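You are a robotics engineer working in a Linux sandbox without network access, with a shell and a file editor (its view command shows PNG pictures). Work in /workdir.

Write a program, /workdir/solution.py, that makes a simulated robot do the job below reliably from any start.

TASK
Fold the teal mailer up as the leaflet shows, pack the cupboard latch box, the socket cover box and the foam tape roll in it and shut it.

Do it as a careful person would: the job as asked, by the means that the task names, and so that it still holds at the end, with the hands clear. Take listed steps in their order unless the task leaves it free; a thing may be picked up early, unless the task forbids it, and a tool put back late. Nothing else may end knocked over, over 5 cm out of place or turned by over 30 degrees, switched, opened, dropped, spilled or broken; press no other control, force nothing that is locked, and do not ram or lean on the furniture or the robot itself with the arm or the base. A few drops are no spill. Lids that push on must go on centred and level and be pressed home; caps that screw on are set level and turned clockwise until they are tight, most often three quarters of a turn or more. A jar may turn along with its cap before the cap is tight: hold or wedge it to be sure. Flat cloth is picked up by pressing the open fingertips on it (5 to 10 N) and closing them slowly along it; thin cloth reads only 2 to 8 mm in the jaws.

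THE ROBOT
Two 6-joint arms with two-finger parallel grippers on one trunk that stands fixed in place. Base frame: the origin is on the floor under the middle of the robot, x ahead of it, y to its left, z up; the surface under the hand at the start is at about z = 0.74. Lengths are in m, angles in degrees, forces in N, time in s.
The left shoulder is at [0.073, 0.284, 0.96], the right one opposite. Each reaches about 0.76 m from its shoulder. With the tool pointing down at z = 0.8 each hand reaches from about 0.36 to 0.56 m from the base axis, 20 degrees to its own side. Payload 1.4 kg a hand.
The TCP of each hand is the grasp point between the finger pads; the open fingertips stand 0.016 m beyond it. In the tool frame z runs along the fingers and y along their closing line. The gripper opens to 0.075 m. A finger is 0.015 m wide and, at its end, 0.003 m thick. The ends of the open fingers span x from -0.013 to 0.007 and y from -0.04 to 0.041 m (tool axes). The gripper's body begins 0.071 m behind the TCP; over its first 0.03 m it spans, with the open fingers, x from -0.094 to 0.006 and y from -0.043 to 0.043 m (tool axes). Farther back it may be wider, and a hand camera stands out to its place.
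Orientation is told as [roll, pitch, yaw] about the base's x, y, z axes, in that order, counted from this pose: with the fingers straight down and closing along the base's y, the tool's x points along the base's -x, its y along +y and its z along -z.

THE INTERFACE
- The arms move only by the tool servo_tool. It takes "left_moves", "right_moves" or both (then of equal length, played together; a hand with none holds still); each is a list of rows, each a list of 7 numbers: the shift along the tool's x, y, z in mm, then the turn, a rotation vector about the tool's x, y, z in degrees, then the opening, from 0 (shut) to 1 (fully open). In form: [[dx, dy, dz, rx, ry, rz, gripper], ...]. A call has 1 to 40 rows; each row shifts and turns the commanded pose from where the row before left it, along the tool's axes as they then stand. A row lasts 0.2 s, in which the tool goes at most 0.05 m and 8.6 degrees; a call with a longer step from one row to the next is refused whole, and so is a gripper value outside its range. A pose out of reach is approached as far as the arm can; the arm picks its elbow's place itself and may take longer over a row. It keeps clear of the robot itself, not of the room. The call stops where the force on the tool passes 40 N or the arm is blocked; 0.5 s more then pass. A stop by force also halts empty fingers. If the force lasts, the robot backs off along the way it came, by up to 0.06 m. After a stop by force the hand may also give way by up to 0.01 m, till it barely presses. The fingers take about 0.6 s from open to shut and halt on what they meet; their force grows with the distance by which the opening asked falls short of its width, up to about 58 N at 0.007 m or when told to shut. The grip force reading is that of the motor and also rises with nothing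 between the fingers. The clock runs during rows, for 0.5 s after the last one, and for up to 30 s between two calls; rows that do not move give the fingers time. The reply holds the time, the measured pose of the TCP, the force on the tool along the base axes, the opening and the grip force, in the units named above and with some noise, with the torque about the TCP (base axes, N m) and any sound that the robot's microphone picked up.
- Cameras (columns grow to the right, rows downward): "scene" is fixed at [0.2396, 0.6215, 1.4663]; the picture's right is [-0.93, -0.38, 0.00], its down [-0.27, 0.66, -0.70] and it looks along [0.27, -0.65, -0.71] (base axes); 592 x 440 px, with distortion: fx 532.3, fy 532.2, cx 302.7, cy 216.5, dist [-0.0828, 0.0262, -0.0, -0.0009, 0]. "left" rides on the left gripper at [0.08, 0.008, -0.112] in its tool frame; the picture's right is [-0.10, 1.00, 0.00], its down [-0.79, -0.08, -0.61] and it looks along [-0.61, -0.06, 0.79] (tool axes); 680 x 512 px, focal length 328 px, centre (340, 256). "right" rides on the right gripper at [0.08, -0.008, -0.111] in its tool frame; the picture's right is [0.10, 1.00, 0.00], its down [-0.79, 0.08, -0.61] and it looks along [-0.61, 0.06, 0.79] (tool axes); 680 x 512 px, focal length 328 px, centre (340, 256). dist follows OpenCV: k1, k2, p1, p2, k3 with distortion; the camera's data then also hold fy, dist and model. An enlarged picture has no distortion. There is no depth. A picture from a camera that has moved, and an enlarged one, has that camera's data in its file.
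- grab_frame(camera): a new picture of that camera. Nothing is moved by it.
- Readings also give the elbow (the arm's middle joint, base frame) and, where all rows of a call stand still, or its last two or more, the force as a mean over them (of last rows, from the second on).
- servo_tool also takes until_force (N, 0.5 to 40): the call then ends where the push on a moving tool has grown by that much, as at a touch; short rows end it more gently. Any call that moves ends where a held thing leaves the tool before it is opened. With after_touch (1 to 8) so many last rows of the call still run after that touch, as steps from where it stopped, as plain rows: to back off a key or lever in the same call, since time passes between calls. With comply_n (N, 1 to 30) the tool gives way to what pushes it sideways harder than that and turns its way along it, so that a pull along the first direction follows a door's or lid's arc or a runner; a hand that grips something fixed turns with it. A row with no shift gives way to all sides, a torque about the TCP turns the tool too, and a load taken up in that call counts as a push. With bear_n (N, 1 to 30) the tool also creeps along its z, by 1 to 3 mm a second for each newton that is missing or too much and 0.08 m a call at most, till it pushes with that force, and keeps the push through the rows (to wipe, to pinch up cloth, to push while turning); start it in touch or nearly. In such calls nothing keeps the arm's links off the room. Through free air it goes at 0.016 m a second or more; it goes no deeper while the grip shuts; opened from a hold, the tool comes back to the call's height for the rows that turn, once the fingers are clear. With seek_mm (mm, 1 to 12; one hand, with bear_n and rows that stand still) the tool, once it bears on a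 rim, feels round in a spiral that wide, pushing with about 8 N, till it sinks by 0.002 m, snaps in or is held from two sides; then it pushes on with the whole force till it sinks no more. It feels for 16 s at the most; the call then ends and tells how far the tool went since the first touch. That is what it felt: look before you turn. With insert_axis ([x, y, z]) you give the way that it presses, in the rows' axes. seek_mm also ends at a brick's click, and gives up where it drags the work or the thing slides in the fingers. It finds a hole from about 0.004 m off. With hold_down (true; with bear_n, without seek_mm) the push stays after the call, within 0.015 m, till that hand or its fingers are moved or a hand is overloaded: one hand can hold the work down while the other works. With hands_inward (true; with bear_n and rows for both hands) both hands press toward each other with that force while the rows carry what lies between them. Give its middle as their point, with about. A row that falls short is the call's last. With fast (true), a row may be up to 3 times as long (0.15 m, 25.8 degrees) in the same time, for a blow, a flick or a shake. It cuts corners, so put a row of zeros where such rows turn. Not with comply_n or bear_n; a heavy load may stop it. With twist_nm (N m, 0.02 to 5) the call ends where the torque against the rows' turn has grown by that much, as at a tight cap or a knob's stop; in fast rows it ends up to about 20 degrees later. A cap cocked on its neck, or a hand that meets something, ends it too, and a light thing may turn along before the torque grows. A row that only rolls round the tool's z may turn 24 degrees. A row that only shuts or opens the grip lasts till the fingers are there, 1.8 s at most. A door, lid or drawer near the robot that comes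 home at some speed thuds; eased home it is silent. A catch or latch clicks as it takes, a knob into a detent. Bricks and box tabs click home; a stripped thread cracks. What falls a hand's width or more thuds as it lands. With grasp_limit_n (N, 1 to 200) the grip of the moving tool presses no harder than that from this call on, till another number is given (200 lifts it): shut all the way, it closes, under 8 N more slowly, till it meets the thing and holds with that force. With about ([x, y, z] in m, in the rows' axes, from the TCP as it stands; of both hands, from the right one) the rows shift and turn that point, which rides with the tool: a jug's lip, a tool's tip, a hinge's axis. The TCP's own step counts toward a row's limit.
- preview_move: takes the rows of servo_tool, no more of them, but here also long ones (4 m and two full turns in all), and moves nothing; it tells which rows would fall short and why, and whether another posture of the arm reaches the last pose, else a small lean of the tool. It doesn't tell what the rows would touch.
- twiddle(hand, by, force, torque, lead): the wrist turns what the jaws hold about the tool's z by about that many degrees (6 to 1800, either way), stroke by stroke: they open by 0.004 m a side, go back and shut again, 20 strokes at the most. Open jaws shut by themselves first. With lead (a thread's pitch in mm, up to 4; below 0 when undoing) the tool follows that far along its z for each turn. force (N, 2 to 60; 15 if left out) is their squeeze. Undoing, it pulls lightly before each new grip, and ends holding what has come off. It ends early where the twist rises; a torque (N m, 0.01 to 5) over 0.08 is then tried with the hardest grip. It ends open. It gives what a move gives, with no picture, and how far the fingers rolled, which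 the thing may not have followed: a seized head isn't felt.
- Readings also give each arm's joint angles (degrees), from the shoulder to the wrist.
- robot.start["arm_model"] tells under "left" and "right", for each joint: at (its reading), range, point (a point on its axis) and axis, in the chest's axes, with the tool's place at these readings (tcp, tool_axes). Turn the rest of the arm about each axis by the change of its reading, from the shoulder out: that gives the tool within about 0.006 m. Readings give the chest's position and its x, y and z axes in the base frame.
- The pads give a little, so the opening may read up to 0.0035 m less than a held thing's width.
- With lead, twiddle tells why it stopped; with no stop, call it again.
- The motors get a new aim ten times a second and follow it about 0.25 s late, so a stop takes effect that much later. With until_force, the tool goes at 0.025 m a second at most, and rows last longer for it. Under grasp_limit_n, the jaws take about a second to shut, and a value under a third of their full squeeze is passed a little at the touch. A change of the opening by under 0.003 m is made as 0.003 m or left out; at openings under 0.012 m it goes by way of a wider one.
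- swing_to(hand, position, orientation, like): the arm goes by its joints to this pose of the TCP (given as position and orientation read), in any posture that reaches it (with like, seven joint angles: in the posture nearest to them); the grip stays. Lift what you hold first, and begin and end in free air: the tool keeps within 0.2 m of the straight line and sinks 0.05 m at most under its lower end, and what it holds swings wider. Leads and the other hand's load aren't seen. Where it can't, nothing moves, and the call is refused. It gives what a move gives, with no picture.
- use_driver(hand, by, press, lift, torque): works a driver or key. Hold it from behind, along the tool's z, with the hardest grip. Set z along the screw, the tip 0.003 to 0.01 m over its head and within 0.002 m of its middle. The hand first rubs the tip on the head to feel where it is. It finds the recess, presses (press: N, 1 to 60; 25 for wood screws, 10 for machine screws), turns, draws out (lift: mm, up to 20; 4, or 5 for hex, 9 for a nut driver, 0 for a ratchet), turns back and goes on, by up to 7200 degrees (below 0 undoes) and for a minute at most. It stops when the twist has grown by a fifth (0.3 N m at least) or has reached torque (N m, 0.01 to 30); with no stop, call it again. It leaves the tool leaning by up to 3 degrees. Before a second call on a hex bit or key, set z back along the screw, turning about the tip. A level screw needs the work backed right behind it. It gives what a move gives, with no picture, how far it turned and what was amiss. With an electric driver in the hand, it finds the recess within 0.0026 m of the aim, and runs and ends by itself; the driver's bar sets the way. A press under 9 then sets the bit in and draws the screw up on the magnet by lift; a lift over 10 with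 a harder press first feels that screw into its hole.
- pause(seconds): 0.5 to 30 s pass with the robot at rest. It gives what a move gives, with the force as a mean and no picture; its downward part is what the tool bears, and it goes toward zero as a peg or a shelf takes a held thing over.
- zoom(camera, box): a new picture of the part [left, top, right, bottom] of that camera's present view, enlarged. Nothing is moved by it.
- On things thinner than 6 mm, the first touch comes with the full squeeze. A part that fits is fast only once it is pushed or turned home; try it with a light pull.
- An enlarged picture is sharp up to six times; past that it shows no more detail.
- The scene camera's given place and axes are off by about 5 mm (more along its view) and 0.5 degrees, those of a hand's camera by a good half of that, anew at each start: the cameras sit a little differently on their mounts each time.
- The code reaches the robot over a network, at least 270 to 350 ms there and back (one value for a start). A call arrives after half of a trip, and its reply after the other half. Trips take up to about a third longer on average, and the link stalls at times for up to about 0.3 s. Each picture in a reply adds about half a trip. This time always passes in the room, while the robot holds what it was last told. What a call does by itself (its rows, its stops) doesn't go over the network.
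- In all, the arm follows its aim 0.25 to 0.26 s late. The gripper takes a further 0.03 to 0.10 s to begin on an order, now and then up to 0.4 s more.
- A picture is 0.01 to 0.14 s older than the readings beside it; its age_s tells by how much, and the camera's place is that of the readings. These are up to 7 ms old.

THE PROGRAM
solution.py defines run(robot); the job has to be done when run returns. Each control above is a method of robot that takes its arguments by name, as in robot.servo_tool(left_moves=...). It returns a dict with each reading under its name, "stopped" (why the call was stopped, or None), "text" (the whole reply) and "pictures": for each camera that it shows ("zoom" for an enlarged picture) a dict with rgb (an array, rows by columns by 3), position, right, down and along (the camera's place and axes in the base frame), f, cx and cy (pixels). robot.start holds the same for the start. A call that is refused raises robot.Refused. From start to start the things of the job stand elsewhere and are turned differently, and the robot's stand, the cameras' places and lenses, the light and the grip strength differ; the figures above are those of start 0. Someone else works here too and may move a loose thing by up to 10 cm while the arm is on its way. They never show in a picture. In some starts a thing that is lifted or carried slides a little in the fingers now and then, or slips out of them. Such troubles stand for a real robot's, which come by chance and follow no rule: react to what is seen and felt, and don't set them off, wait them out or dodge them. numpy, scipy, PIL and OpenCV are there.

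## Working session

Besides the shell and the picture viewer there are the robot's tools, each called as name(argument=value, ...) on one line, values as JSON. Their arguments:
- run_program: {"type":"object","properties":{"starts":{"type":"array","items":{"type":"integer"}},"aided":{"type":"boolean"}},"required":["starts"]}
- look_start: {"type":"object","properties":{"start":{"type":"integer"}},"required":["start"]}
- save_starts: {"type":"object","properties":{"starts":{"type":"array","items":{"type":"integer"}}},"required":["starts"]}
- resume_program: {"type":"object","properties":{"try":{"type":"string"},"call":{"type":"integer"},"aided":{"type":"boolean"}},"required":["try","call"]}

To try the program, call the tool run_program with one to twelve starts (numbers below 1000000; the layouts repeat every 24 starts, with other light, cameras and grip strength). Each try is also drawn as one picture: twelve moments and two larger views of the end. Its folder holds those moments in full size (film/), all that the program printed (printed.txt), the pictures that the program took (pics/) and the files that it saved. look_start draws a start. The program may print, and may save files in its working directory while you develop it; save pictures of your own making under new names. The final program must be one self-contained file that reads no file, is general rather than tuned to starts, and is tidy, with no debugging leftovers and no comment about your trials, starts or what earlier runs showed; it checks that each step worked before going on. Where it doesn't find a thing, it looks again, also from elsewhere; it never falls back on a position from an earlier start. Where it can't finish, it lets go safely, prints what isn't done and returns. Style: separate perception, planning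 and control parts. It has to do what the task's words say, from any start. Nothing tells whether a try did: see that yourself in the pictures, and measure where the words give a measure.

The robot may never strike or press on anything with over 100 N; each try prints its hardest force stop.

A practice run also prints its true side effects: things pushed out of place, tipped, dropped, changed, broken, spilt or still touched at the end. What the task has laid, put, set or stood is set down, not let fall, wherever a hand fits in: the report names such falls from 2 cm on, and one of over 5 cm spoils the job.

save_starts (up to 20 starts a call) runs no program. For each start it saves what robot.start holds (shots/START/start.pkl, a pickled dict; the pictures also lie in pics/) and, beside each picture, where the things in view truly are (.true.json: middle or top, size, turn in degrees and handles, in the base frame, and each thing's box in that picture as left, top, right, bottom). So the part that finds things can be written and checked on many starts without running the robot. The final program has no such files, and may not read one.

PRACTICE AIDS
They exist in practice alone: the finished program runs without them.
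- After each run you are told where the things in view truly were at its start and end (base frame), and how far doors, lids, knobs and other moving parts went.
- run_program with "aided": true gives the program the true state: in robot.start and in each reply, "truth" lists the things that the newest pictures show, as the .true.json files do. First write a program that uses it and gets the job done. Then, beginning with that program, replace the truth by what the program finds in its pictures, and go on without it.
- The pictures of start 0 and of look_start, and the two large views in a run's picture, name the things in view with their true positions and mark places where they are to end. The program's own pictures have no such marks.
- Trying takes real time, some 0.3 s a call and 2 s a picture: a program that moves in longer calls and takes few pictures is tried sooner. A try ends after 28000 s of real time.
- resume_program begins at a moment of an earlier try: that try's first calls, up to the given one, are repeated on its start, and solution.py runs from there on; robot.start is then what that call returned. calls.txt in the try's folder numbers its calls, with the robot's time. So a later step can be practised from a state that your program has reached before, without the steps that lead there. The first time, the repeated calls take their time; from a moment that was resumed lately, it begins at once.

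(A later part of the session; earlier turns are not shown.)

```bash
cd /workdir; sed -n 330,402p src/job.py; cat src/ctl.py
```

```text
        raise Trouble(f"could not set the {item.name} aside")

    def clear_table(self):
        """The outermost thing goes first, until the blank has room to be turned and folded."""
        for item in sorted(self.items, key=lambda item: -abs(item.place[1, 3])):
            self.set_aside(item)

    def put_in(self, item, level):
        bench = self.bench
        if self.grasp_for(item, loose=False) is None:
            self.park(item)
        hand, grasp = self.hover(item, loose=False)
        self.pick(item, hand, grasp)
        way_in, lowering = packing_path(level)
        bench.clear(other(hand))
        bench.go(hand, way_in[0])
        self.check_grip(item, hand)
        bench.look(hand)
        bench.play({hand: way_in[1:]}, step=20)
        self.check_grip(item, hand)
        bench.play({hand: lowering}, step=10, rest=1)
        self.release(hand, item.size[1] + 8)
        bench.play({hand: [lowering[1]] + way_in[:0:-1]}, step=15)

    def is_inside(self, item, level):
        """Whether a look into the tray shows the thing there."""
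        hand, before = self.hand_for(item), item.place
        self.bench.clear(other(hand))
        self.bench.go(hand, OVER_TRAY)
        item.place = self.room.mailer.place @ pose(turn("z", 90), (0, 0, level))
        inside = self.sight(item, hand, 70) and np.all(np.abs(apply(inverse(self.room.mailer.place), item.place[:3, 3])[:2]) < (40, 70))
        if not inside:
            item.place = before
        return inside

    def pack(self):
        """The things are stacked in the middle, where the wings and the flap will not meet them."""
        level = CARD
        for item in self.items:
            for _ in range(4):
                try:
                    self.put_in(item, level)
                except Trouble:
                    self.empty_hands(item)
                if self.is_inside(item, level):
                    break
                self.survey.search(item)
            else:
                raise Trouble(f"could not pack the {item.name}")
            level += item.size[2]


WORK_X = 405.0  # both hands reach all round the mailer when its middle lies this far ahead


class Folder:
    """The leaflet's steps up to the open tray."""

    def __init__(self, bench):
        self.bench, self.rig, self.room = bench, bench.rig, bench.room
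        self.locked = set()

    @property
    def mailer(self):
        return self.room.mailer

    @property
    def lid_hand(self):
        """The hand on the lid's side while the mailer lies sideways."""
        return "left" if wrap(self.mailer["yaw"]) > 0 else "right"

    def lay_sideways(self, items):
        """With the lid to one side, each hand has room behind one of the long walls."""


# ======================================================================= control

STIFFNESS = np.array([80, 80, 80, 10, 10, 10.0])  # of the joints, N m per radian


class Arm:
    """What is known of one arm. 'Read' poses are the motors', the others are corrected."""

    def __init__(self, start, hand):
        self.hand = hand
        self.kinematics = Kinematics(start, hand)
        self.offsets, self.shift = np.zeros(6), np.zeros(3)
        self.opening, self.load = OPEN, np.zeros((0, 3))
        self.update(start)
        self.resync()
        self.camera = inverse(self.read) @ camera_frame(start["pictures"][hand])

    def update(self, reply):
        rotation = Rotation.from_euler("xyz", reply[f"{self.hand}_orientation"], degrees=True).as_matrix()
        self.angles = np.array(reply[f"{self.hand}_joint angles"])[Kinematics.USED]
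        self.width = 1000 * reply[f"{self.hand}_width"]
        self.note(pose(rotation @ FINGERS_DOWN, 1000 * np.array(reply[f"{self.hand}_position"])))

    def note(self, read):
        self.read = shifted(read, self.shift)
        self.angles = self.kinematics.solve(self.read, self.angles)[0]

    def base_shift(self, offsets, shift):
        """The arm's shift in all: the robot reads its tool's place nearly right in front of the shoulder."""
        forward, ahead = self.kinematics.forward, np.array([0, 20, 90, 70, 90, 0.0])
        return shift + forward(ahead)[:3, 3] - forward(ahead + offsets)[:3, 3]

    def camera_model(self):
        """The camera's present pose as it depends on the arm's errors."""
        angles = self.angles
        return lambda offsets, shift: shifted(self.kinematics.forward(angles + offsets), self.base_shift(offsets, shift)) @ self.camera

    def correct(self, offsets, shift):
        self.offsets, self.shift = offsets, self.base_shift(offsets, shift)
        self.kinematics.move_base(self.shift)
        self.read, self.command = shifted(self.read, self.shift), shifted(self.command, self.shift)
        self.aim = self.kinematics.forward(self.posture + offsets)

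    def resync(self):
        """Take the place where the arm has got to as its command."""
        self.command, self.aim, self.posture, self.push = self.read, self.tool, self.angles, np.zeros(3)

    @property
    def tool(self):
        return self.kinematics.forward(self.angles + self.offsets)

    @property
    def lag(self):
        """How far the fingertips are short of their aim."""
        return apply(self.aim, (0, 0, TIP)) - apply(self.tool, (0, 0, TIP))

    def parts(self):
        tool, joints, _ = self.kinematics.chain(self.angles + self.offsets)
        return hand_parts(tool, self.width) + link_parts(joints)

    def levers(self, angles):
        """Motion of the fingertips in m for a radian of each joint."""
        tool, points, axes = self.kinematics.chain(angles)
        return np.cross(axes, apply(tool, (0, 0, TIP)) - points) / 1000

    def give(self, direction):
        """How many mm the fingertips yield to a newton along a direction."""
        return 1000 * ((self.levers(self.angles + self.offsets) @ direction) ** 2 / STIFFNESS).sum()

    def aim_at(self, goal, push, opening):
        """Command the pose that takes the tool to a corrected one, with its tips pushing with a force."""
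        angles, miss = self.kinematics.solve(goal, self.posture + self.offsets)
        if miss > 12:
            raise Trouble(f"a pose is out of the {self.hand} arm's reach")
        self.posture, self.aim, self.push, self.opening = angles - self.offsets, goal, push, opening
        self.command = self.kinematics.forward(self.posture + np.degrees(self.levers(angles) @ push / STIFFNESS))
        return self.command, opening

    def commands_to(self, point, count):
        tool, push, opening = self.aim, self.push, self.opening
        wider = 0 if point.opening is None else point.opening - opening
        return [self.aim_at(between(tool, point.tool, share), push + share * (point.push - push), opening + share * wider)
                for share in np.linspace(0, 1, count + 1)[1:]]

    def rows_needed(self, point, step):
        """The last few mm down to the table are taken slowly."""
        distance, angle = gap(self.aim, point.tool)
        now, then = (np.vstack(hand_parts(tool, self.opening)[:2])[:, 2].min() - TABLE_Z for tool in (self.aim, point.tool))
        pushing = np.linalg.norm(point.push - self.push) / 3
        return int(np.ceil(max(1, distance / step, pushing + max(angle / 7, (now - then) / 3 * (then < 4)))))


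def servo_rows(commands):
    """Rows that lead from the first of these (pose, opening) pairs through the others."""
    steps = [(inverse(before) @ after, opening) for (before, _), (after, opening) in zip(commands, commands[1:])]
    return [[*map(float, step[:3, 3]), *map(float, rotation_vector(step[:3, :3])), float(np.clip(opening / OPEN, 0, 1))]
            for step, opening in steps]


class Rig:
    """Both arms, moved along paths of corrected poses, and the cameras."""

    def __init__(self, robot, room):
        self.robot, self.room = robot, room
        self.arms = {hand: Arm(robot.start, hand) for hand in HANDS}
        self.mounts = {camera: np.eye(4) for camera in (*HANDS, "scene")}
        self.scene = {key: value for key, value in robot.start["pictures"]["scene"].items() if key != "rgb"}
        self.clicks = 0

    def __getitem__(self, hand):
        return self.arms[hand]

    def take(self, reply):
        for arm in self.arms.values():
            arm.update(reply)
        self.clicks += sum(line.count("click") for line in reply["text"].splitlines() if "heard" in line)
        return reply

    def send(self, rows, **options):
        for first in range(0, len(next(iter(rows.values()))), 40):
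            moves = {f"{hand}_moves": part[first:first + 40] for hand, part in rows.items()}
            reply = self.take(self.robot.servo_tool(**moves, **options))
            if reply["stopped"]:
                for arm in self.arms.values():
                    arm.resync()
                raise Trouble(f"a move was stopped: {reply['stopped']}")
            if "out of reach" in reply["text"]:
                raise Trouble("a move fell short")

    def draft(self, paths, step, shares):
        """The arms as they will be after these paths, played with a share of their pushes, and their commands on the way."""
        arms = {hand: copy.copy(self[hand]) for hand in paths}
        commands = {hand: [(arm.command, arm.opening)] for hand, arm in arms.items()}
        for index in range(max(map(len, paths.values()))):
            points = {hand: path[min(index, len(path) - 1)] for hand, path in paths.items()}
            points = {hand: point._replace(push=shares[hand] * np.array(point.push)) for hand, point in points.items()}
            count = max(arms[hand].rows_needed(point, step) for hand, point in points.items())
            for hand, point in points.items():
                commands[hand] += arms[hand].commands_to(point, count)
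        return arms, commands

    def falling_short(self, commands):
        """The hands whose commands the robot would not follow to the end."""
        moves = {f"{hand}_moves": servo_rows(part[:-1:len(part) // 40 + 1] + part[-1:]) for hand, part in commands.items()}
        text = self.robot.preview_move(**moves)["text"]
        return [hand for hand in commands if f"{hand} hand would fall short" in text]

    def move(self, paths, step=35.0, rest=0, **options):
        """Play paths together (hand: poses or waypoints), at most step mm a row, and then so many still rows.

        A push commands a pose well beyond the real one; it is eased where the robot would not accept that pose.
        """
        paths = {hand: [point if isinstance(point, Waypoint) else Waypoint(point) for point in path] for hand, path in paths.items()}
        shares = dict.fromkeys(paths, 1.0)
        for _ in range(8):
            arms, commands = self.draft(paths, step, shares)
            short = self.falling_short(commands)
            if not short:
                for hand, arm in arms.items():
                    vars(self[hand]).update(vars(arm))
                return self.send({hand: servo_rows(part + part[-1:] * rest) for hand, part in commands.items()}, **options)
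            if not any(np.any(point.push) for hand in short for point in paths[hand]):
                break
            shares.update({hand: 0.87 * shares[hand] for hand in short})
        raise Trouble(f"the {short[0]} arm would meet the robot or a joint's end")

    def grip(self, hand, opening, limit=200):
        self[hand].opening = opening
        self.send({hand: [[0.0] * 6 + [float(opening / OPEN)]]}, grasp_limit_n=limit)
        return self[hand].width

    def wait(self, seconds):
        self.take(self.robot.pause(seconds=seconds))

    def obstacle(self, hand):
        """The other arm, as something to measure distances from."""
        return cKDTree(np.vstack(self[other(hand)].parts()))

    def swing(self, hand, angles, opening=None):
        """Go to a posture through free air."""
        arm = self[hand]
        arm.opening = arm.opening if opening is None else opening
        self.move({hand: list(map(arm.kinematics.forward, plan_route(arm, angles, self.room, self.obstacle(hand))))}, step=45)
        if np.any(np.greater(gap(arm.command, arm.read), (16, 3.5))):
            arm.resync()

    def travel(self, hand, tool, opening=None):
        angles = posture_for(self[hand], tool, slack=0.5)
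        if angles is None:
            raise Trouble(f"a pose is out of the {hand} arm's reach")
        self.swing(hand, angles, opening)

    def rest(self, *hands):
        for hand in hands or HANDS:
            if gap(self[hand].aim, standby(hand))[0] > 5:
                self.travel(hand, standby(hand))

    def view(self, camera, around=None):
        """A new view; the scene camera's is enlarged if a point and a radius around it are given."""
        if around:
            local = apply(inverse(camera_frame(self.scene)), around[0])
            middle = local[:2] / local[2] * self.scene["f"] + (self.scene["cx"], self.scene["cy"])
            half = np.array([1, 0.75]) * around[1] / local[2] * self.scene["f"]
            limit = 2 * np.array([self.scene["cx"], self.scene["cy"]]) - 24
            box = [*np.clip(middle - half, 0, limit - half), *np.clip(middle + half, half, limit)]
            picture = self.robot.zoom(camera=camera, box=[int(edge) for edge in box])["pictures"]["zoom"]
        else:
            picture = self.robot.grab_frame(camera=camera)["pictures"][camera]
        frame, doubt = camera_frame(picture), (1.5, 0.1)
        if camera in HANDS:
            arm = self[camera]
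            arm.note(frame @ inverse(arm.camera))
            frame, doubt = arm.tool @ arm.camera, np.array([1.0, 0.25]) * (1 + np.linalg.norm(arm.push) / 6)
        parts = [part for hand, arm in self.arms.items() for index, part in enumerate(arm.parts())
                 if hand != camera or index in SEEN_BY_OWN_CAMERA]
        return View(picture, frame @ self.mounts[camera], doubt, parts)
```

```bash
cd /workdir; cat src/geo.py src/model.py; cat dev/wrap.py dev/build.py dev/e1.py
```

```text
import copy
from itertools import product, takewhile
from typing import NamedTuple

import cv2
import numpy as np
from scipy.ndimage import gaussian_filter, map_coordinates
from scipy.optimize import least_squares
from scipy.spatial import cKDTree
from scipy.spatial.transform import Rotation

# ======================================================================= geometry
# Lengths are in mm and angles in degrees; poses are 4x4 matrices.

HANDS = ("left", "right")
TABLE_Z = 740.0
FINGERS_DOWN = np.diag([-1.0, 1.0, -1.0])


class Trouble(Exception):
    """A step cannot go on as it was planned."""


def other(hand):
    return "left" if hand == "right" else "right"


def unit(v):
    v = np.asarray(v, float)
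    return v / np.linalg.norm(v)


def wrap(angle):
    return (angle + 180.0) % 360.0 - 180.0


def cos_sin(angle):
    return np.cos(np.radians(angle)), np.sin(np.radians(angle))


def turn(axis, angle):
    """Rotation matrix about an axis, given as a vector or as "x", "y" or "z"."""
    axis = np.eye(3)["xyz".index(axis)] if isinstance(axis, str) else unit(axis)
    return cv2.Rodrigues(axis * np.radians(angle))[0]


def pose(rotation=None, position=(0, 0, 0)):
    out = np.eye(4)
    if rotation is not None:
        out[:3, :3] = rotation
    out[:3, 3] = position
    return out


def about(point, axis, angle):
    """Rigid motion that turns about the line through a point."""
    rotation = turn(axis, angle)
    return pose(rotation, np.asarray(point, float) - rotation @ point)


def inverse(frame):
    return pose(frame[:3, :3].T, -frame[:3, :3].T @ frame[:3, 3])


def apply(frame, points):
    return np.asarray(points, float) @ frame[:3, :3].T + frame[:3, 3]


def shifted(frame, shift):
    return pose(frame[:3, :3], frame[:3, 3] + shift)


def rotation_vector(rotation):
    return np.degrees(Rotation.from_matrix(rotation).as_rotvec())


def twist(six):
    """Pose from a shift and a rotation vector."""
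    return pose(cv2.Rodrigues(np.radians(np.array(six[3:6], float)))[0], six[:3])


def on_table(x, y, yaw):
    return pose(turn("z", yaw), (x, y, TABLE_Z))


def heading(frame):
    return np.degrees(np.arctan2(frame[1, 0], frame[0, 0]))


def between(a, b, share):
    step = rotation_vector(a[:3, :3].T @ b[:3, :3]) * share
    return pose(a[:3, :3] @ twist([0, 0, 0, *step])[:3, :3], a[:3, 3] + share * (b[:3, 3] - a[:3, 3]))


def gap(a, b):
    """Distance and angle between two poses."""
    return np.linalg.norm(b[:3, 3] - a[:3, 3]), np.linalg.norm(rotation_vector(a[:3, :3].T @ b[:3, :3]))


def orthonormal(columns):
    u, _, v = np.linalg.svd(np.array(columns, float).T)
    return u @ v


def generators(points, axes):
    """Generators of the turns about lines, each given by a point and a unit axis."""
    out = np.zeros((len(points), 4, 4))
    out[:, :3, :3] = np.cross(np.eye(3), axes[:, None])
    out[:, :3, 3] = np.cross(points, axes)
    return out


def turned(lines, angles):
    """The motions that turn about those lines by these angles."""
    angles = np.radians(angles)[:, None, None]
    return np.eye(4) + np.sin(angles) * lines + (1 - np.cos(angles)) * (lines @ lines)


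def rotated(frames, vectors):
    """Each vector turned by its own frame."""
    return np.einsum("nij,nj->ni", frames[:, :3, :3], vectors)


class Kinematics:
    """One arm's six turning joints, from the model that the robot gives."""

    USED = [0, 1, 3, 4, 5, 6]

    def __init__(self, start, hand):
        model = start["arm_model"][hand]
        chest = pose(orthonormal(start["chest axes"]), 1000 * np.array(start["chest position"]))
        self.zero = np.array(model["at"])[self.USED]
        self.limits = np.array(model["range"])[self.USED]
        self.points = apply(chest, 1000 * np.array(model["point"])[self.USED])
        self.axes = np.array([chest[:3, :3] @ unit(a) for a in np.array(model["axis"])[self.USED]])
        self.tool = chest @ pose(orthonormal(model["tool_axes"]), 1000 * np.array(model["tcp"]))
        self.generators = generators(self.points, self.axes)

    def move_base(self, shift):
        self.points, self.tool = self.points + shift, shifted(self.tool, shift)
        self.generators = generators(self.points, self.axes)

    def chain(self, angles):
        """The tool's pose, and a point and the axis of each joint."""
        frames = turned(self.generators, angles - self.zero)
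        for index in range(1, 6):
            frames[index] = frames[index - 1] @ frames[index]
        return frames[5] @ self.tool, rotated(frames, self.points) + frames[:, :3, 3], rotated(frames, self.axes)

    def forward(self, angles):
        return self.chain(angles)[0]

    def solve(self, goal, guess):
        """Joint angles for a tool pose, and by how many mm they miss it."""
        angles, weight = np.array(guess, float), np.array([1, 1, 1, 200, 200, 200.0])
        for _ in range(40):
            tool, points, axes = self.chain(angles)
            error = np.r_[goal[:3, 3] - tool[:3, 3], cv2.Rodrigues(goal[:3, :3] @ tool[:3, :3].T)[0].ravel()] * weight
            if np.linalg.norm(error) < 0.05:
                break
            jacobian = np.vstack([np.cross(axes, tool[:3, 3] - points).T, axes.T]) * weight[:, None]
            step = np.degrees(np.linalg.solve(jacobian.T @ jacobian + 10 * np.eye(6), jacobian.T @ error))
            angles = np.clip(angles + step * min(1, 25 / np.abs(step).max()), *self.limits.T)
        return angles, np.linalg.norm(error)


# ======================================================================= the mailer
# Its frame: origin on the table under the middle of the base, X toward the lid, Y to the left.

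CARD = 3.0
HALF_X = 54.0       # hinges of the front and back walls
HALF_Y = 93.3       # hinges of the outer side walls
WALL = 73.0         # height of the walls
LID = 104.6
LID_END = 298.0     # free edge of the tuck flap on the flat blank
STRIP_END = 244.0   # free edge of an inner wall on the flat blank
SIDES = {"left": 1, "right": -1}


def mirrored(half):
    return half + [(x, -y) for x, y in half[::-1]]


def cut_panels():
    """name: (parent, a point on the hinge, direction away from it, outline) on the flat blank."""
    notch = [(-126.5 + 11 * np.sin(a), 11 * np.cos(a)) for a in np.radians([60, 30, 0])]
    panels = {
        "base": (None, (0, 0), (1, 0), mirrored([(-54, 90.3), (-53, 93.3), (53, 93.3), (54, 90.3)])),
        "front": ("base", (-54, 0), (-1, 0), [(-115.5, 0)] + mirrored(notch + [(-126.5, 90.3), (-54, 90.3)])),
        "back": ("base", (54, 0), (1, 0), mirrored([(54, 90.3), (127, 90.3)])),
        "lid": ("back", (127, 0), (1, 0), mirrored([(127, 82.2), (231.6, 82.2)])),
        "flap": ("lid", (231.6, 0), (1, 0),
                 mirrored([(231.6, 77.5), (276, 77.5), (284.4, 75.8), (291.5, 71), (296.3, 64), (298, 55.5)])),
    }
    ear = [(57.3, 90), (57.3, 136.8), (61.3, 140.8), (109.3, 140.8), (123.3, 116.5), (124.7, 90)]
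    wing = [(129.3, 82.2), (132.7, 97), (140.7, 113.8), (155, 129.5), (174, 145.8), (202.7, 145.8), (224.7, 82.2)]
    for side, sign in SIDES.items():
        for name, parent, hinge, outline in (
            ("front ear", "front", 90, [(-x, y) for x, y in ear]),
            ("back ear", "back", 90, ear),
            ("outer", "base", 93.3, [(-54, 93.3), (-55.5, 97), (-55.5, 166.3), (55.5, 166.3), (55.5, 97), (54, 93.3)]),
            ("top", f"{side} outer", 166.3, [(-51.3, 166.3), (-51.3, 173.2), (51.3, 173.2), (51.3, 166.3)]),
            ("inner", f"{side} top", 173.2, [(-51.3, 173.2), (-48.3, 243.8), (48.3, 243.8), (51.3, 173.2)]),
            ("wing", "lid", 82.2, wing),
        ):
            panels[f"{side} {name}"] = (parent, (0, sign * hinge), (0, sign), [(x, sign * y) for x, y in outline])
    return panels


PANELS = cut_panels()
PANEL = {name: index for index, name in enumerate(PANELS)}
PARENTS = [PANEL.get(panel[0]) for panel in PANELS.values()]
HINGE_POINTS = np.array([(*panel[1], CARD / 2) for panel in PANELS.values()])
HINGE_AXES = np.array([(panel[2][1], -panel[2][0], 0.0) for panel in PANELS.values()])
BOUNDS = np.array([[(*np.min(panel[3], 0), 0), (*np.max(panel[3], 0), CARD)] for panel in PANELS.values()])


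def carrying_hinges():
    """For each panel, the panels whose hinges carry it."""
    carried = np.eye(len(PANELS), dtype=bool)
    for index, parent in enumerate(PARENTS[1:], 1):
        carried[index] |= carried[parent]
    return carried


def panel_chart():
    """Picture of the flat blank at 1 mm a pixel, holding each panel's index and -1 beside it."""
    chart = np.full((900, 900), -1, np.int16)
    for index, panel in enumerate(PANELS.values()):
        cv2.fillPoly(chart, [np.int32(np.round(8 * (np.array(panel[3]) + 450)))], index, shift=3)
    return chart


HINGES = generators(HINGE_POINTS, HINGE_AXES)
CARRIED_BY = carrying_hinges()
CHART = panel_chart()


def chart_at(chart, x, y):
    return chart[np.clip(y + 450.5, 0, 899).astype(int), np.clip(x + 450.5, 0, 899).astype(int)]


class Mailer:
    """Where the mailer stands ("x", "y", "yaw") and how far each panel is folded up from its parent."""

    KEYS = {key: index for index, key in enumerate(["x", "y", "yaw", *list(PANELS)[1:]])}

    def __init__(self, values):
        self.values = np.pad(np.array(values, float), (0, len(self.KEYS) - len(values)))
        self.place = on_table(*self.values[:3])
        self.local = turned(HINGES, np.r_[0, self.values[3:]])
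        for index, parent in enumerate(PARENTS[1:], 1):
            self.local[index] = self.local[parent] @ self.local[index]
        self.frames = self.place @ self.local

    def __getitem__(self, key):
        return self.values[self.KEYS[key]]

    def but(self, changes):
        values = self.values.copy()
        for key, value in changes.items():
            values[self.KEYS[key]] = value
        return Mailer(values)

    def at(self, place):
        return self.but({"x": place[0, 3], "y": place[1, 3], "yaw": heading(place)})

    def in_panels(self, points):
        """Points of the base frame as seen from each panel, in the coordinates of the flat blank."""
        return (points - self.frames[:, None, :3, 3]) @ self.frames[:, :3, :3]

    def distance(self, points):
        local = self.in_panels(points)
        outside = np.maximum(np.maximum(BOUNDS[:, :1] - local, local - BOUNDS[:, 1:]), 0)
        return np.sqrt((outside ** 2).sum(-1).min())


# ======================================================================= the robot's body

OPEN = 75.0         # full opening of a gripper
TIP = 16.0          # the fingertips stand this far beyond the TCP


def lattice(*ranges):
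    return np.stack(np.meshgrid(*(np.linspace(*spread) for spread in ranges), indexing="ij"), -1).reshape(-1, len(ranges))


FINGER = np.array([(x, y, TIP - depth) for depth in (0, 6, 14, 24, 36, 48, 61, 74, 87)
                   for x in np.linspace(6, -7 - depth, 2 + depth // 16) for y in (0, min(28, 3 + 0.38 * depth))])
GRIPPER = [lattice((-94, 6, 6), (-45, 45, 6), (-71, -101, 2)), lattice((-76, -12, 4), (-32, 32, 4), (-115, -190, 4))]
HAND_CAMERA = [lattice((65, 100, 2), (-24, 24, 3), (-100, -140, 3)), lattice((0, 60, 4), (-12, 12, 2), (-118, -130, 2))]
AROUND_LINK = 36 * np.array([unit(corner) for corner in lattice((-1, 1, 3), (-1, 1, 3), (-1, 1, 3)) if np.abs(corner).sum() % 2])
SEEN_BY_OWN_CAMERA = (0, 1, 2, 6, 7)  # of the hand's and the links' parts


def hand_parts(tool, width):
    """Convex parts of a hand as clouds of points: two each for the fingers, the gripper and the camera."""
    fingers = [(FINGER + (0, width / 2, 0)) * (1, sign, 1) for sign in (1, -1)]
    return [apply(tool, part) for part in fingers + GRIPPER + HAND_CAMERA]


def link_parts(joints):
    """The same for the upper arm, the forearm and the wrist, from points on the joints' axes."""
    return [(np.linspace(joints[a], joints[b], count)[:, None] + AROUND_LINK).reshape(-1, 3)
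            for a, b, count in ((1, 2, 4), (2, 3, 6), (3, 4, 3), (4, 5, 2))]


# ======================================================================= the things to pack


class Item:
    """A thing to pack: its size, with the long side along its own x, and where it was last seen."""

    def __init__(self, name, colour, size, hole=0.0):
        self.name, self.colour, self.size, self.round = name, colour, np.array(size, float), hole > 0
        angles = np.radians(np.arange(0, 361, 15))
        unit_rim = np.c_[np.cos(angles), np.sin(angles)] if self.round else np.array([(1, 1), (-1, 1), (-1, -1), (1, -1)])
        rim = unit_rim * self.size[:2] / 2
        self.top = np.vstack([rim, unit_rim * hole / 2]) if self.round else rim
        self.hull = np.vstack([np.c_[rim, np.full(len(rim), z)] for z in (0, self.size[2])])
        self.place = None

    def distance(self, points):
        local = apply(inverse(self.place), points) - (0, 0, self.size[2] / 2)
        return np.linalg.norm(np.maximum(0, np.abs(local) - self.size / 2), axis=1).min()


def packing_list():
    return [Item("cupboard latch box", "orange", (105, 48, 18)), Item("socket cover box", "blue", (85, 52, 17)),
            Item("foam tape roll", "red", (52, 52, 16), hole=32)]


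# ---- dev wrapper
import pickle, base64, time, traceback, zlib, io
np.set_printoptions(linewidth=200, suppress=True, precision=1)
MOCK = globals().get('MOCK', False); FALLBACK = True; LOOKS = []; VIEWS = []; LINES = []; CALLS = {}; PEEK = (); JOB = None
def say(*a, loud=False):
    line = f"{ROBOT.last['time']:.0f} " + ' '.join(map(str, a)); LINES.append(line)
    if loud or MOCK: print(line)
class Proxy:
    def __init__(self, robot, n=0): self._r = robot; self.n = n; self.start = robot.start; self.Refused = robot.Refused; self.last = robot.start; self.truth = {t['name']: t for t in robot.start.get('truth', [])}; self.fresh = {}
    def __getattr__(self, k):
        f = getattr(self._r, k)
        def g(**a):
            r = f(**a); self.n += 1; self.last = r if 'time' in r else self.last
            if not MOCK and k in ('servo_tool', 'pause'): CALLS[self.n] = dict(args=a, reply={x: y for x, y in r.items() if x not in ('pictures', 'truth')}, arms=JOB and {h: dict(command=m.command, aim=m.aim, push=m.push, posture=m.posture, shift=m.shift) for h, m in JOB.rig.arms.items()})
            if k in ('grab_frame', 'zoom'):
                T = {t['name']: t for t in r.get('truth', [])}; self.truth.update(T); self.fresh.update(T)
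            elif k == 'preview_move' and 'short' in r['text']: say('  preview', self.n, r['text'][:150])
            elif k == 'servo_tool':
                extra = [l for l in r.get('text', '').split('\n') if l and not l.startswith(('left_', 'right_', 'left joints', 'right joints', 'chest', 'time', 'stops so far'))]
                if extra: say('  ~', self.n, ' | '.join(extra)[:200])
            return r
        return g
_vinit = View.__init__
def vinit(self, picture, frame, doubt, parts):
    _vinit(self, picture, frame, doubt, parts); self.id = len(VIEWS)
    VIEWS.append(dict(picture={k: v for k, v in picture.items() if k != 'rgb'}, frame=frame, doubt=doubt, robot_depth=np.float16(self.robot_depth), time=ROBOT.last['time'], n=ROBOT.n))
View.__init__ = vinit
NAMES = {'front wall': 'front', 'back wall': 'back', 'lid': 'lid', 'tuck flap': 'flap'}
def short(n): n = n.replace('teal mailer ', ''); return NAMES.get(n, n.replace(' wall top', ' top').replace(' wall', '').replace(' lid wing', ' wing'))
def abbr(n): return n if ' ' not in n else ''.join(w[0] for w in n.split()).upper()
def true_values(T):
    out = {short(n): t['now'] for n, t in T.items() if 'now' in t and n.startswith('teal')}; m = T.get('teal mailer')
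    if m:
        yaw = m['yaw'] + 90; ax = [np.degrees(np.arctan2(t['axis'][1], t['axis'][0])) + d for n, d in (('left outer wall', 0), ('right outer wall', 180), ('front wall', -90), ('back wall', 90)) for t in [T.get('teal mailer ' + n)] if t]
        out.update(x=m['centre'][0] * 1000, y=m['centre'][1] * 1000, yaw=yaw + np.sum([wrap(a - yaw) for a in ax if abs(wrap(a - yaw)) < 2]) / (1 + len(ax)))
    return out
def fmt(d): return ' '.join(f'{abbr(k)}={v:.0f}' for k, v in d.items())
_look = Bench.look; _Trouble = Trouble.__init__
def tinit(self, *a): _Trouble(self, *a); say('TROUBLE', ROBOT.n, *a, loud=True)
Trouble.__init__ = tinit
_more = Bench.more_views
def more(self, hand):
    for i, v in enumerate(_more(self, hand)):
        if i == 3 and FALLBACK and ROBOT.fresh: return
        yield v
Bench.more_views = more
def look(self, hand, least=2):
    if MOCK: self.spans = {}; return SNAP(self, hand)
    ROBOT.fresh = {}; rec = dict(step=STEP, first=len(VIEWS), guess=self.mailer.values, doubt=self.doubt(), spans=dict(self.spans), least=least, hand=hand); ok = True; t0 = time.process_time()
    try: _look(self, hand, least)
    except Trouble:
        ok = False
        if not (FALLBACK and ROBOT.fresh): raise
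    finally:
        T = true_values(ROBOT.fresh); rec.update(last=len(VIEWS), estimate=self.mailer.values, ok=ok, truth=T, cpu=time.process_time() - t0); LOOKS.append(rec)
    err = {k: self.mailer[k] - v if k in 'xy' else wrap(self.mailer[k] - v) for k, v in T.items()}
    bad = {k: e for k, e in err.items() if abs(e) > {'x': 4, 'y': 4, 'yaw': 2}.get(k, 4)}
    say(f"look#{len(LOOKS)-1} n{ROBOT.n} {hand[0]}{rec['last']-rec['first']} {rec['cpu']:.1f}s", self.mailer.values[:3].round(), fmt({k: T.get(k, self.mailer[k]) for k in rec['spans']}), *(['ERR', fmt(bad)] if bad else []))
    if FALLBACK and T and (not ok or any(abs(e) > {'x': 8, 'y': 8, 'yaw': 4}.get(k, 7) for k, e in err.items())):
        say('  fallback', loud=False); self.room.mailer = self.mailer.but({k: v for k, v in T.items() if not ok or k in bad}); self.spans = {}
Bench.look = look
_sight = Handler.sight
def sight(self, item, hand, radius=150.0):
    if MOCK: return True
    ROBOT.fresh = {}; ok = _sight(self, item, hand, radius); t = ROBOT.fresh.get(item.name)
    say('sight', f'v{len(VIEWS)-1}', item.name[:6], ok, item.place[:2, 3].round(), round(heading(item.place)), *(['err', (item.place[:2, 3] - np.array(t['centre'][:2]) * 1000).round(), 0 if item.round else round((heading(item.place) - t['yaw'] + 90) % 180 - 90), 'z', t['centre'][2]] if t else []))
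    return ok
Handler.sight = sight
def peek(cam, label=''):
    ROBOT.fresh = {}; JOB.rig.view(cam, (apply(JOB.rig.room.mailer.place, (20, 0, 60)), 200)) if cam == 'scene' else JOB.rig.view(cam); T = true_values(ROBOT.fresh)
    say(f'  peek v{len(VIEWS)-1}', label, fmt({k: v for k, v in T.items() if abs(v) > 1.5}))
_grip = Rig.grip
def grip(self, hand, opening, limit=200):
    w = _grip(self, hand, opening, limit)
    if opening == 0 and not MOCK: say('  grip', hand, round(w, 1))
    if PEEK and STEP in PEEK and not MOCK: peek(hand)
    return w
Rig.grip = grip
_move = Rig.move
def move(self, paths, *a, **k):
    _move(self, paths, *a, **k)
    for h in paths:
        lag = self[h].lag
        if np.linalg.norm(lag) > 9 and not MOCK and self.room.mailer:
            I = inverse(self.room.mailer.place); say('  lag', ROBOT.n, h[0], 'at', apply(I @ self[h].aim, (0, 0, TIP)).round(), 'short by', (I[:3, :3] @ lag).round())
Rig.move = move
class Saver(pickle.Pickler):
    def persistent_id(self, o): return 'ROBOT' if isinstance(o, Proxy) else o.__name__ if isinstance(o, type) and o.__module__ == Job.__module__ and globals().get(o.__name__) is o else None
class Loader(pickle.Unpickler):
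    def persistent_load(self, k): return globals()[k]
def checkpoint(job, name):
    if MOCK: return
    job.rig.wait(0.5); b = io.BytesIO(); Saver(b).dump(job)
    pickle.dump(dict(job=b.getvalue(), n=ROBOT.n, time=ROBOT.last['time'], lp=ROBOT.last['left_position'], next=name), open(f'ck_{name}.pkl', 'wb')); say('CK', name, ROBOT.n)
def begin(robot):
    global ROBOT
    if not CKPT: ROBOT = Proxy(robot); return Job(ROBOT), 0
    ck = min(pickle.loads(zlib.decompress(base64.b64decode(CKPT))), key=lambda c: abs(c['time'] - robot.start['time']) + 100 * np.abs(np.array(c['lp']) - robot.start['left_position']).sum())
    ROBOT = Proxy(robot, ck['n']); job = Loader(io.BytesIO(ck['job'])).load(); job.rig.take(robot.start)
    return job, ck['next']
def steps(robot, last=99, before=None, after=None):
    global STEP, JOB
    job, first = begin(robot); JOB = job
    if MOCK: first = PREPARE(job, first)
    try:
        for STEP, (what, step) in list(enumerate(job.steps()))[first:last + 1]:
            say('==', STEP, what)
            if before: before(job, STEP)
            step(); checkpoint(job, STEP + 1)
            if STEP == 0 and 'teal mailer' in ROBOT.truth: T = true_values(ROBOT.truth); say('blank err', [round(float(wrap(job.rig.room.mailer[k] - T[k])), 1) for k in ('x', 'y', 'yaw')])
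        if after: after(job)
        say('DONE', loud=True)
    except Exception as e: say('FAILED in', STEP, '' if isinstance(e, Trouble) else traceback.format_exc()[-700:], loud=True)
    if not MOCK:
        open('log.txt', 'w').write('\n'.join(LINES) + '\n'); pickle.dump(dict(calls=CALLS, views=VIEWS, looks=LOOKS, truth=ROBOT.truth), open('log.pkl', 'wb'))
"""python3 dev/build.py exp.py [RUNPREFIX:k ...]"""
import sys,glob,pickle,base64,py_compile,os,zlib
ck=''
if len(sys.argv)>2:
    cks=[]
    for spec in sys.argv[2:]:
        run,k=spec.split(':')
        for f in sorted(glob.glob(f'runs/{run}/ck_{k}.pkl') or glob.glob(f'runs/{run}*/ck_{k}.pkl')):
            c=pickle.load(open(f,'rb')); cks.append(c); print(f.split('/')[1],'call',c['n'])
    ck=base64.b64encode(zlib.compress(pickle.dumps(cks))).decode()
src=''.join(open(f'src/{n}.py').read() for n in ('geo','model','see','plan','moves','push','ctl','job') if os.path.exists(f'src/{n}.py'))
if sys.argv[1]!='final': src+=f'CKPT={ck!r}\n'+open('dev/wrap.py').read()+open('dev/'+sys.argv[1]).read()
open('solution.py','w').write(src); py_compile.compile('solution.py',doraise=True)
def run(robot):
    global PEEK
    PEEK=(9,10)
    steps(robot)
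```

```bash
cd /workdir; cat src/plan.py; cat dev/mock.py dev/m.py; ls runs | tail -20
```

```text
# ======================================================================= planning: postures and routes

STAND_FRONT = 165.0  # the robot's own stand reaches nearly this far forward
MIRROR = np.diag([1.0, -1.0, 1.0, 1.0])
SIGHT_ORIGIN = np.array([80.0, 0.0, -112.0])  # a hand's camera, in its tool frame
SIGHT_LINE = unit([-0.33, 0.0, 0.94])         # the middle of what the fingers leave of its view


class Waypoint(NamedTuple):
    """A tool pose, the force with which the fingertips are to push there, and the opening (None: as it is)."""

    tool: np.ndarray
    push: tuple = (0, 0, 0)
    opening: float = None


def lean(yaw=0.0, roll=0.0, pitch=0.0):
    """Fingers down and turned by yaw; then roll > 0 points them toward +Y, pitch > 0 toward +X."""
    return turn("y", -pitch) @ turn("x", roll) @ turn("z", yaw) @ FINGERS_DOWN


def fingertip(point, rotation, across=0.0, along=0.0):
    """Tool pose that puts the fingertips (or a spot that far off them along the tool's y and x) at a point."""
    return pose(rotation, np.asarray(point, float) - rotation @ [along, across, TIP])


def backed(tool, distance):
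    return tool @ pose(None, (0, 0, -distance))


def for_hand(hand, tool):
    """A pose written for the left hand, mirrored for the right one."""
    return tool if hand == "left" else MIRROR @ tool @ MIRROR


def standby(hand):
    return for_hand(hand, pose(lean(), (345, 310, 930)))


def posture_for(arm, goal, slack=3.0):
    """Joint angles that reach a pose with some slack to the limits and clear of the stand, or None."""
    kinematics = arm.kinematics
    wrist = apply(goal, (-44, 0, -150)) - kinematics.points[0]
    corners = apply(goal, [(95, 0, -111), (6, 45, -90), (6, -45, -90), (-94, 45, -90), (-94, -45, -90), (-44, 0, -190)])
    if np.linalg.norm(wrist) > 590 or np.any((corners[:, 0] < STAND_FRONT) & (corners[:, 2] < 900)):
        return None
    guess = np.array([np.degrees(np.arctan2(wrist[1], wrist[0])) * kinematics.axes[0, 2], 30, 90, 55, 90, 0])
    seen = kinematics.forward(guess)[:3, :3].T @ goal[:3, 0]
    sense = kinematics.axes[5] @ kinematics.tool[:3, 2]
    guess[5] = np.clip(sense * np.degrees(np.arctan2(seen[1], seen[0])), -110, 110)
    angles, miss = kinematics.solve(goal, guess)
    room = np.minimum(angles - arm.offsets - kinematics.limits[:, 0], kinematics.limits[:, 1] - angles + arm.offsets)
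    return angles if miss < 0.5 and room.min() > slack and 25 < angles[2] < 165 - 2 * slack else None


class Room:
    """What the arms have to keep clear of."""

    def __init__(self):
        self.mailer = None
        self.table = None

    def spare(self, arm, angles, other_arm):
        """By how much an arm in this posture is farther than it has to be from everything."""
        tool, joints, _ = arm.kinematics.chain(angles)
        points = np.vstack(hand_parts(tool, arm.opening) + link_parts(joints)[1:] + [apply(tool, arm.load)])
        spares = [points[:, 2].min() - TABLE_Z - 30, np.maximum(points[:, 0] - STAND_FRONT, points[:, 2] - 900).min(),
                  other_arm.query(points, distance_upper_bound=100)[0].min() - 35]
        if self.mailer:
            spares.append(self.mailer.distance(points) - 14)
        if self.table:
            spares.append(self.table.leaflet_distance(points).min() - 15)
        return min(spares)


def plan_route(arm, end, room, other_arm):
    """Postures that lead to another one by way of the lifts that keep the arm clearest."""
    start, forward = arm.posture + arm.offsets, arm.kinematics.forward

    def lifts(angles):
        tool = forward(angles)
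        raised = [backed(tool, 50), shifted(tool, (0, 0, 80)), shifted(backed(tool, 50), (0, 60 * SIDES[arm.hand], 70))]
        return [[]] + [[arm.kinematics.solve(goal, angles)[0]] for goal in raised]

    def spread(stops):
        return np.vstack([np.linspace(a, b, int(np.abs(b - a).max() / 5.5) + 2)[1:] for a, b in zip(stops, stops[1:])])

    def intrusion(postures):
        spares = np.array([room.spare(arm, angles, other_arm) for angles in postures])
        steps = np.arange(len(spares))
        allowed = np.minimum(0, np.minimum(at_start + 3 * steps, at_end + 3 * steps[::-1]) - 1)
        return (np.minimum(0, spares - allowed) ** 2).sum()

    at_start, at_end = room.spare(arm, start, other_arm), room.spare(arm, end, other_arm)
    routes = [spread([start, end])]
    costs = [intrusion(routes[0])]
    if costs[0] > 4:
        middles, leaving, arriving = ([], [posture_for(arm, standby(arm.hand))]), lifts(start), lifts(end)
        for route in sorted((spread([start, *a, *b, *c, end]) for a in leaving for b in middles for c in arriving), key=len):
            routes.append(route)
            costs.append(intrusion(route))
            if costs[-1] <= 4:
                break
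    return routes[int(np.argmin(costs))]


def viewpoints(arm, target, room, other_arm, distances, spare=15.0):
    """Postures from which the hand's camera has a point in view."""
    found = []
    for yaw, roll, pitch in lattice((-120, 40, 5), (-54, 18, 5), (-15, 30, 4)):
        for distance in distances:
            rotation = for_hand(arm.hand, pose(lean(yaw, roll, pitch)))[:3, :3]
            angles = posture_for(arm, pose(rotation, target - rotation @ (SIGHT_ORIGIN + distance * SIGHT_LINE)), 8)
            if angles is not None and room.spare(arm, angles, other_arm) > spare:
                found.append(angles)
    return found


def varied_tour(postures, start, count):
    """So many postures that differ most from each other, in a short order."""
    postures, chosen = np.array(postures), [0]
    while len(chosen) < min(count, len(postures)):
        apart = np.linalg.norm((postures[:, None] - postures[chosen]) * (2, 2, 1, 1, 1, 0.5), axis=2)
        chosen.append(int(apart.min(1).argmax()))
    tour = [start]
    while chosen:
        nearest = min(chosen, key=lambda index: np.abs(postures[index] - tour[-1]).max())
        chosen.remove(nearest)
        tour.append(postures[nearest])
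    return tour[1:]


# ======================================================================= planning: grasps

GRASP_HEIGHT = 6.0  # of the fingertips over the bottom of a thing


def grasps(item, loose):
    """Tool poses on a thing, in its own frame, the squarest first; loose ones lean and leave it askew in the hand."""
    found = []
    for yaw in range(0, 360, 30) if item.round else (0, 180):
        for pitch, skew, roll, shift in lattice((0, 36, 5), (-20, 20, 5), (-6, 6, 3), (0, 18, 2)) if loose else [(0, 0, 0, 0)]:
            if not (item.round and (skew or shift)):
                tool = fingertip((-shift, 0, GRASP_HEIGHT + abs(roll) / 2 + pitch / 12), turn("z", skew) @ lean(0, roll, pitch))
                found.append((pitch + 1.5 * abs(skew) + 3 * abs(roll) + shift, pose(turn("z", yaw)) @ tool))
    return [tool for _, tool in sorted(found, key=lambda pair: pair[0])]


def can_grasp(arm, tool):
    return all(posture_for(arm, goal) is not None for goal in (tool, backed(tool, 70)))


def choose_grasp(arm, item, place, others, loose):
    """The squarest grasp that the arm reaches with its open hand clear of the other things, or None."""
    for grasp in grasps(item, loose):
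        hand = np.vstack(hand_parts(place @ grasp, OPEN))
        if all(thing.distance(hand[hand[:, 2] > TABLE_Z + 10]) > 6 for thing in others) and can_grasp(arm, place @ grasp):
            return grasp
    return None


def parking_place(arm, item, grasp, others, room):
    """A free place far to the arm's side, where the thing can be set down with this grasp and taken up squarely."""
    spots = lattice((265, 535, 19), (385, 565, 13), (-180, 150, 12))
    for x, y, yaw in sorted(spots, key=lambda spot: max(485 - spot[1], (spot[1] - 485) / 5) + 0.15 * abs(spot[0] - 380) + 40 * abs(cos_sin(spot[2])[1])):
        place = on_table(x, y * SIDES[arm.hand], yaw)
        hull = apply(place, item.hull)
        if (room.table.margin(hull).min() > 22 and all(thing.distance(hull) > (20 if thing is room.mailer else 45) for thing in others)
                and can_grasp(arm, place @ grasp) and choose_grasp(arm, item, place, others, False) is not None):
            return place
    raise Trouble(f"there is no room to set the {item.name} aside")
"""offline check of solution.py with a kinematic robot: python3 dev/mock.py START... | ck RUNPREFIX k"""
import sys,pickle,json,os,glob,numpy as np,cv2,types,zlib,base64
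M=types.ModuleType('sol'); sys.modules['sol']=M; G=M.__dict__; G['MOCK']=True; exec(compile(open('solution.py').read(),'solution.py','exec'),G); globals().update({k:v for k,v in G.items() if not k.startswith('__')})
EDGE=[170,290,330,240,220,280,220,190,200,210,210,220,330,140,160,190,170,170,300,220,210,220,220,270]
QUIET='-q' in sys.argv; args=[a for a in sys.argv[1:] if a!='-q']
class Mock:
    class Refused(Exception): pass
    def __init__(s,st):
        s.st=st; s.start=pickle.load(open(f'shots/{st}/start.pkl','rb')); t=json.load(open(f'shots/{st}/pics/000_scene.true.json')); s.T={x['name']:x for x in (t if isinstance(t,list) else t['things'])}; s.t=0; s.w={h:75 for h in HANDS}; s.first=dict(s.start)
    def reply(s,text=''):
        r={'stopped':None,'text':text,'time':round(s.t,1)}
        for h in HANDS:
            a=G['JOB'].rig[h]; T=shifted(a.kinematics.forward(a.posture),-a.shift)
            r[h+'_position']=T[:3,3]/1000; r[h+'_orientation']=Rotation.from_matrix(T[:3,:3]@FINGERS_DOWN).as_euler('xyz',degrees=True); r[h+'_joint angles']=np.insert(a.posture,2,0); r[h+'_width']=(49 if G['STEP'] in(2,11) and a.opening==0 else a.opening)/1000
        return r
    def preview_move(s,**k): assert all(len(m)<=40 for m in k.values()); s.t+=.4; return {'text':'ok'}
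    def pause(s,seconds): s.t+=seconds; return s.reply()
    def servo_tool(s,left_moves=None,right_moves=None,**k):
        R={h:m for h,m in(('left',left_moves),('right',right_moves)) if m}; n=len(next(iter(R.values()))); s.t+=n*.2+.9; text=''
        for h,m in R.items():
            if any(np.linalg.norm(r[:3])>50 or np.linalg.norm(r[3:6])>8.6 for r in m): print('   !!! ROW TOO LONG',h,G['STEP'])
            a=G['JOB'].rig[h]
            if G['STEP'] in(9,10) and abs(a.push[2]+20)<.1: text='heard: click, click'
        return s.reply(text)
_row=Arm.aim_at; low={}
def row(a,goal,push,opening):
    r=_row(a,goal,push,opening); job=G['JOB']; o=job.rig[other(a.hand)]; q=a.posture+a.offsets; T,J,_=a.kinematics.chain(q); To,Jo,_=o.kinematics.chain(o.posture+o.offsets)
    P=np.vstack(hand_parts(T,opening)+link_parts(J)[1:]); Q=np.vstack(hand_parts(To,o.opening)+link_parts(Jo)[1:]); m=np.minimum(a.posture-a.kinematics.limits[:,0],a.kinematics.limits[:,1]-a.posture)
    B=np.vstack(hand_parts(T,opening)[2:]); items=[i.distance(P) for i in job.handler.items if i.place is not None and G['STEP'] not in(2,11) and i.place[2,3]<741]
    for k,v,lim in (('arms',cKDTree(Q).query(P)[0].min(),15),(f'J{m.argmin()+1}',m.min(),3),('elbow',q[2],25),('miss',-gap(T,goal)[0],-2),('stand',np.maximum(P[:,0]-165,P[:,2]-900).min(),0),('body',B[:,2].min()-740,8),('item',min(items+[99]),12)):
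        if v<lim: key=(G['STEP'],a.hand[0],k); low[key]=min(low.get(key,99),round(v))
    return r
Arm.aim_at=row
def prepare(job,first):
    if first: return first
    m=G['ROBOT']._r; t=m.T['teal mailer']; room=job.rig.room; room.mailer=Mailer([t['centre'][0]*1000,t['centre'][1]*1000,t['yaw']+90]); p=m.first['pictures']['scene']
    room.table=Table([View(p,camera_frame(p),(1,1),[q for a in job.rig.arms.values() for q in a.parts()])],room.mailer); room.table.front=EDGE[m.st]+8; room.table.left=max(room.table.left,490); room.table.right=min(room.table.right,-490)
    for i in job.handler.items: t=m.T[i.name]; i.place=on_table(t['centre'][0]*1000,t['centre'][1]*1000,t['yaw'])
    G['STEP']=0; job.rig.rest(); return 2
def snap(bench,hand):
    if bench.mailer['back']==4: bench.room.mailer=bench.mailer.but({'back':4.1})
G['PREPARE']=prepare; G['SNAP']=snap
if QUIET: G['say']=lambda *a,loud=False: print('  ',G['ROBOT'].last['time'],*a) if loud else None
if args[0]=='ck':
    for f in sorted(glob.glob(f'runs/{args[1]}*/ck_{args[2]}.pkl')):
        c=pickle.load(open(f,'rb')); G['CKPT']=base64.b64encode(zlib.compress(pickle.dumps([c]))); m=Mock(0); job=G['Loader']; G['ROBOT']=None; G['JOB']=G['Loader'](G['io'].BytesIO(c['job'])).load(); G['STEP']=0; m.t=c['time']; m.start=m.reply(); low.clear(); print(f); G['run'](m); print(low)
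else:
    for st in map(int,args): low.clear(); G['CKPT']=''; print('start',st); G['run'](Mock(st)); print('  ',' '.join(f'{k[0]}{k[1]}:{k[2]}={v}' for k,v in low.items()))
"""montage: python3 dev/m.py RUN cols scale name..."""
import sys,glob,os
from PIL import Image,ImageDraw
run=sys.argv[1]
run=sorted(glob.glob('runs/*'),key=lambda s:int(os.path.basename(s).split('_')[0]))[-1] if run=='-' else glob.glob(f'runs/{run}*')[0]
cols=int(sys.argv[2]); sc=float(sys.argv[3])
fs=[]
for n in sys.argv[4:]:
    if ':' in n:
        a,b=n.split(':'); al=sorted(glob.glob(f'{run}/pics/*.png'),key=lambda s:int(os.path.basename(s).split('_')[0])); fs+=al[int(a) if a else None:int(b) if b else None]
    elif n.isdigit(): fs+=sorted(glob.glob(f'{run}/pics/{int(n):03d}_*.png'))
    else: fs+=sorted(glob.glob(f'{run}/{n}'))
ims=[Image.open(f).convert('RGB') for f in fs]
w=int(max(i.width for i in ims)*sc); h=int(max(i.height for i in ims)*sc)
out=Image.new('RGB',(w*cols,h*((len(ims)+cols-1)//cols)))
for k,(f,i) in enumerate(zip(fs,ims)):
    i=i.resize((int(i.width*sc),int(i.height*sc)),Image.LANCZOS).point(lambda v:int(255*(v/255)**0.75)); ImageDraw.Draw(i).text((3,3),os.path.basename(f)[:-4],fill='yellow'); out.paste(i,(w*(k%cols),h*(k//cols)))
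out.save('dev/a.png'); print(run,len(fs))
055_start16
055_start19
055_start2
055_start21
055_start22
055_start4
055_start7
055_start8
056_start0
056_start12
056_start17
056_start9
057_start9
058_start17
059_start0
059_start10
059_start17
059_start9
060_start0
061_start9
```

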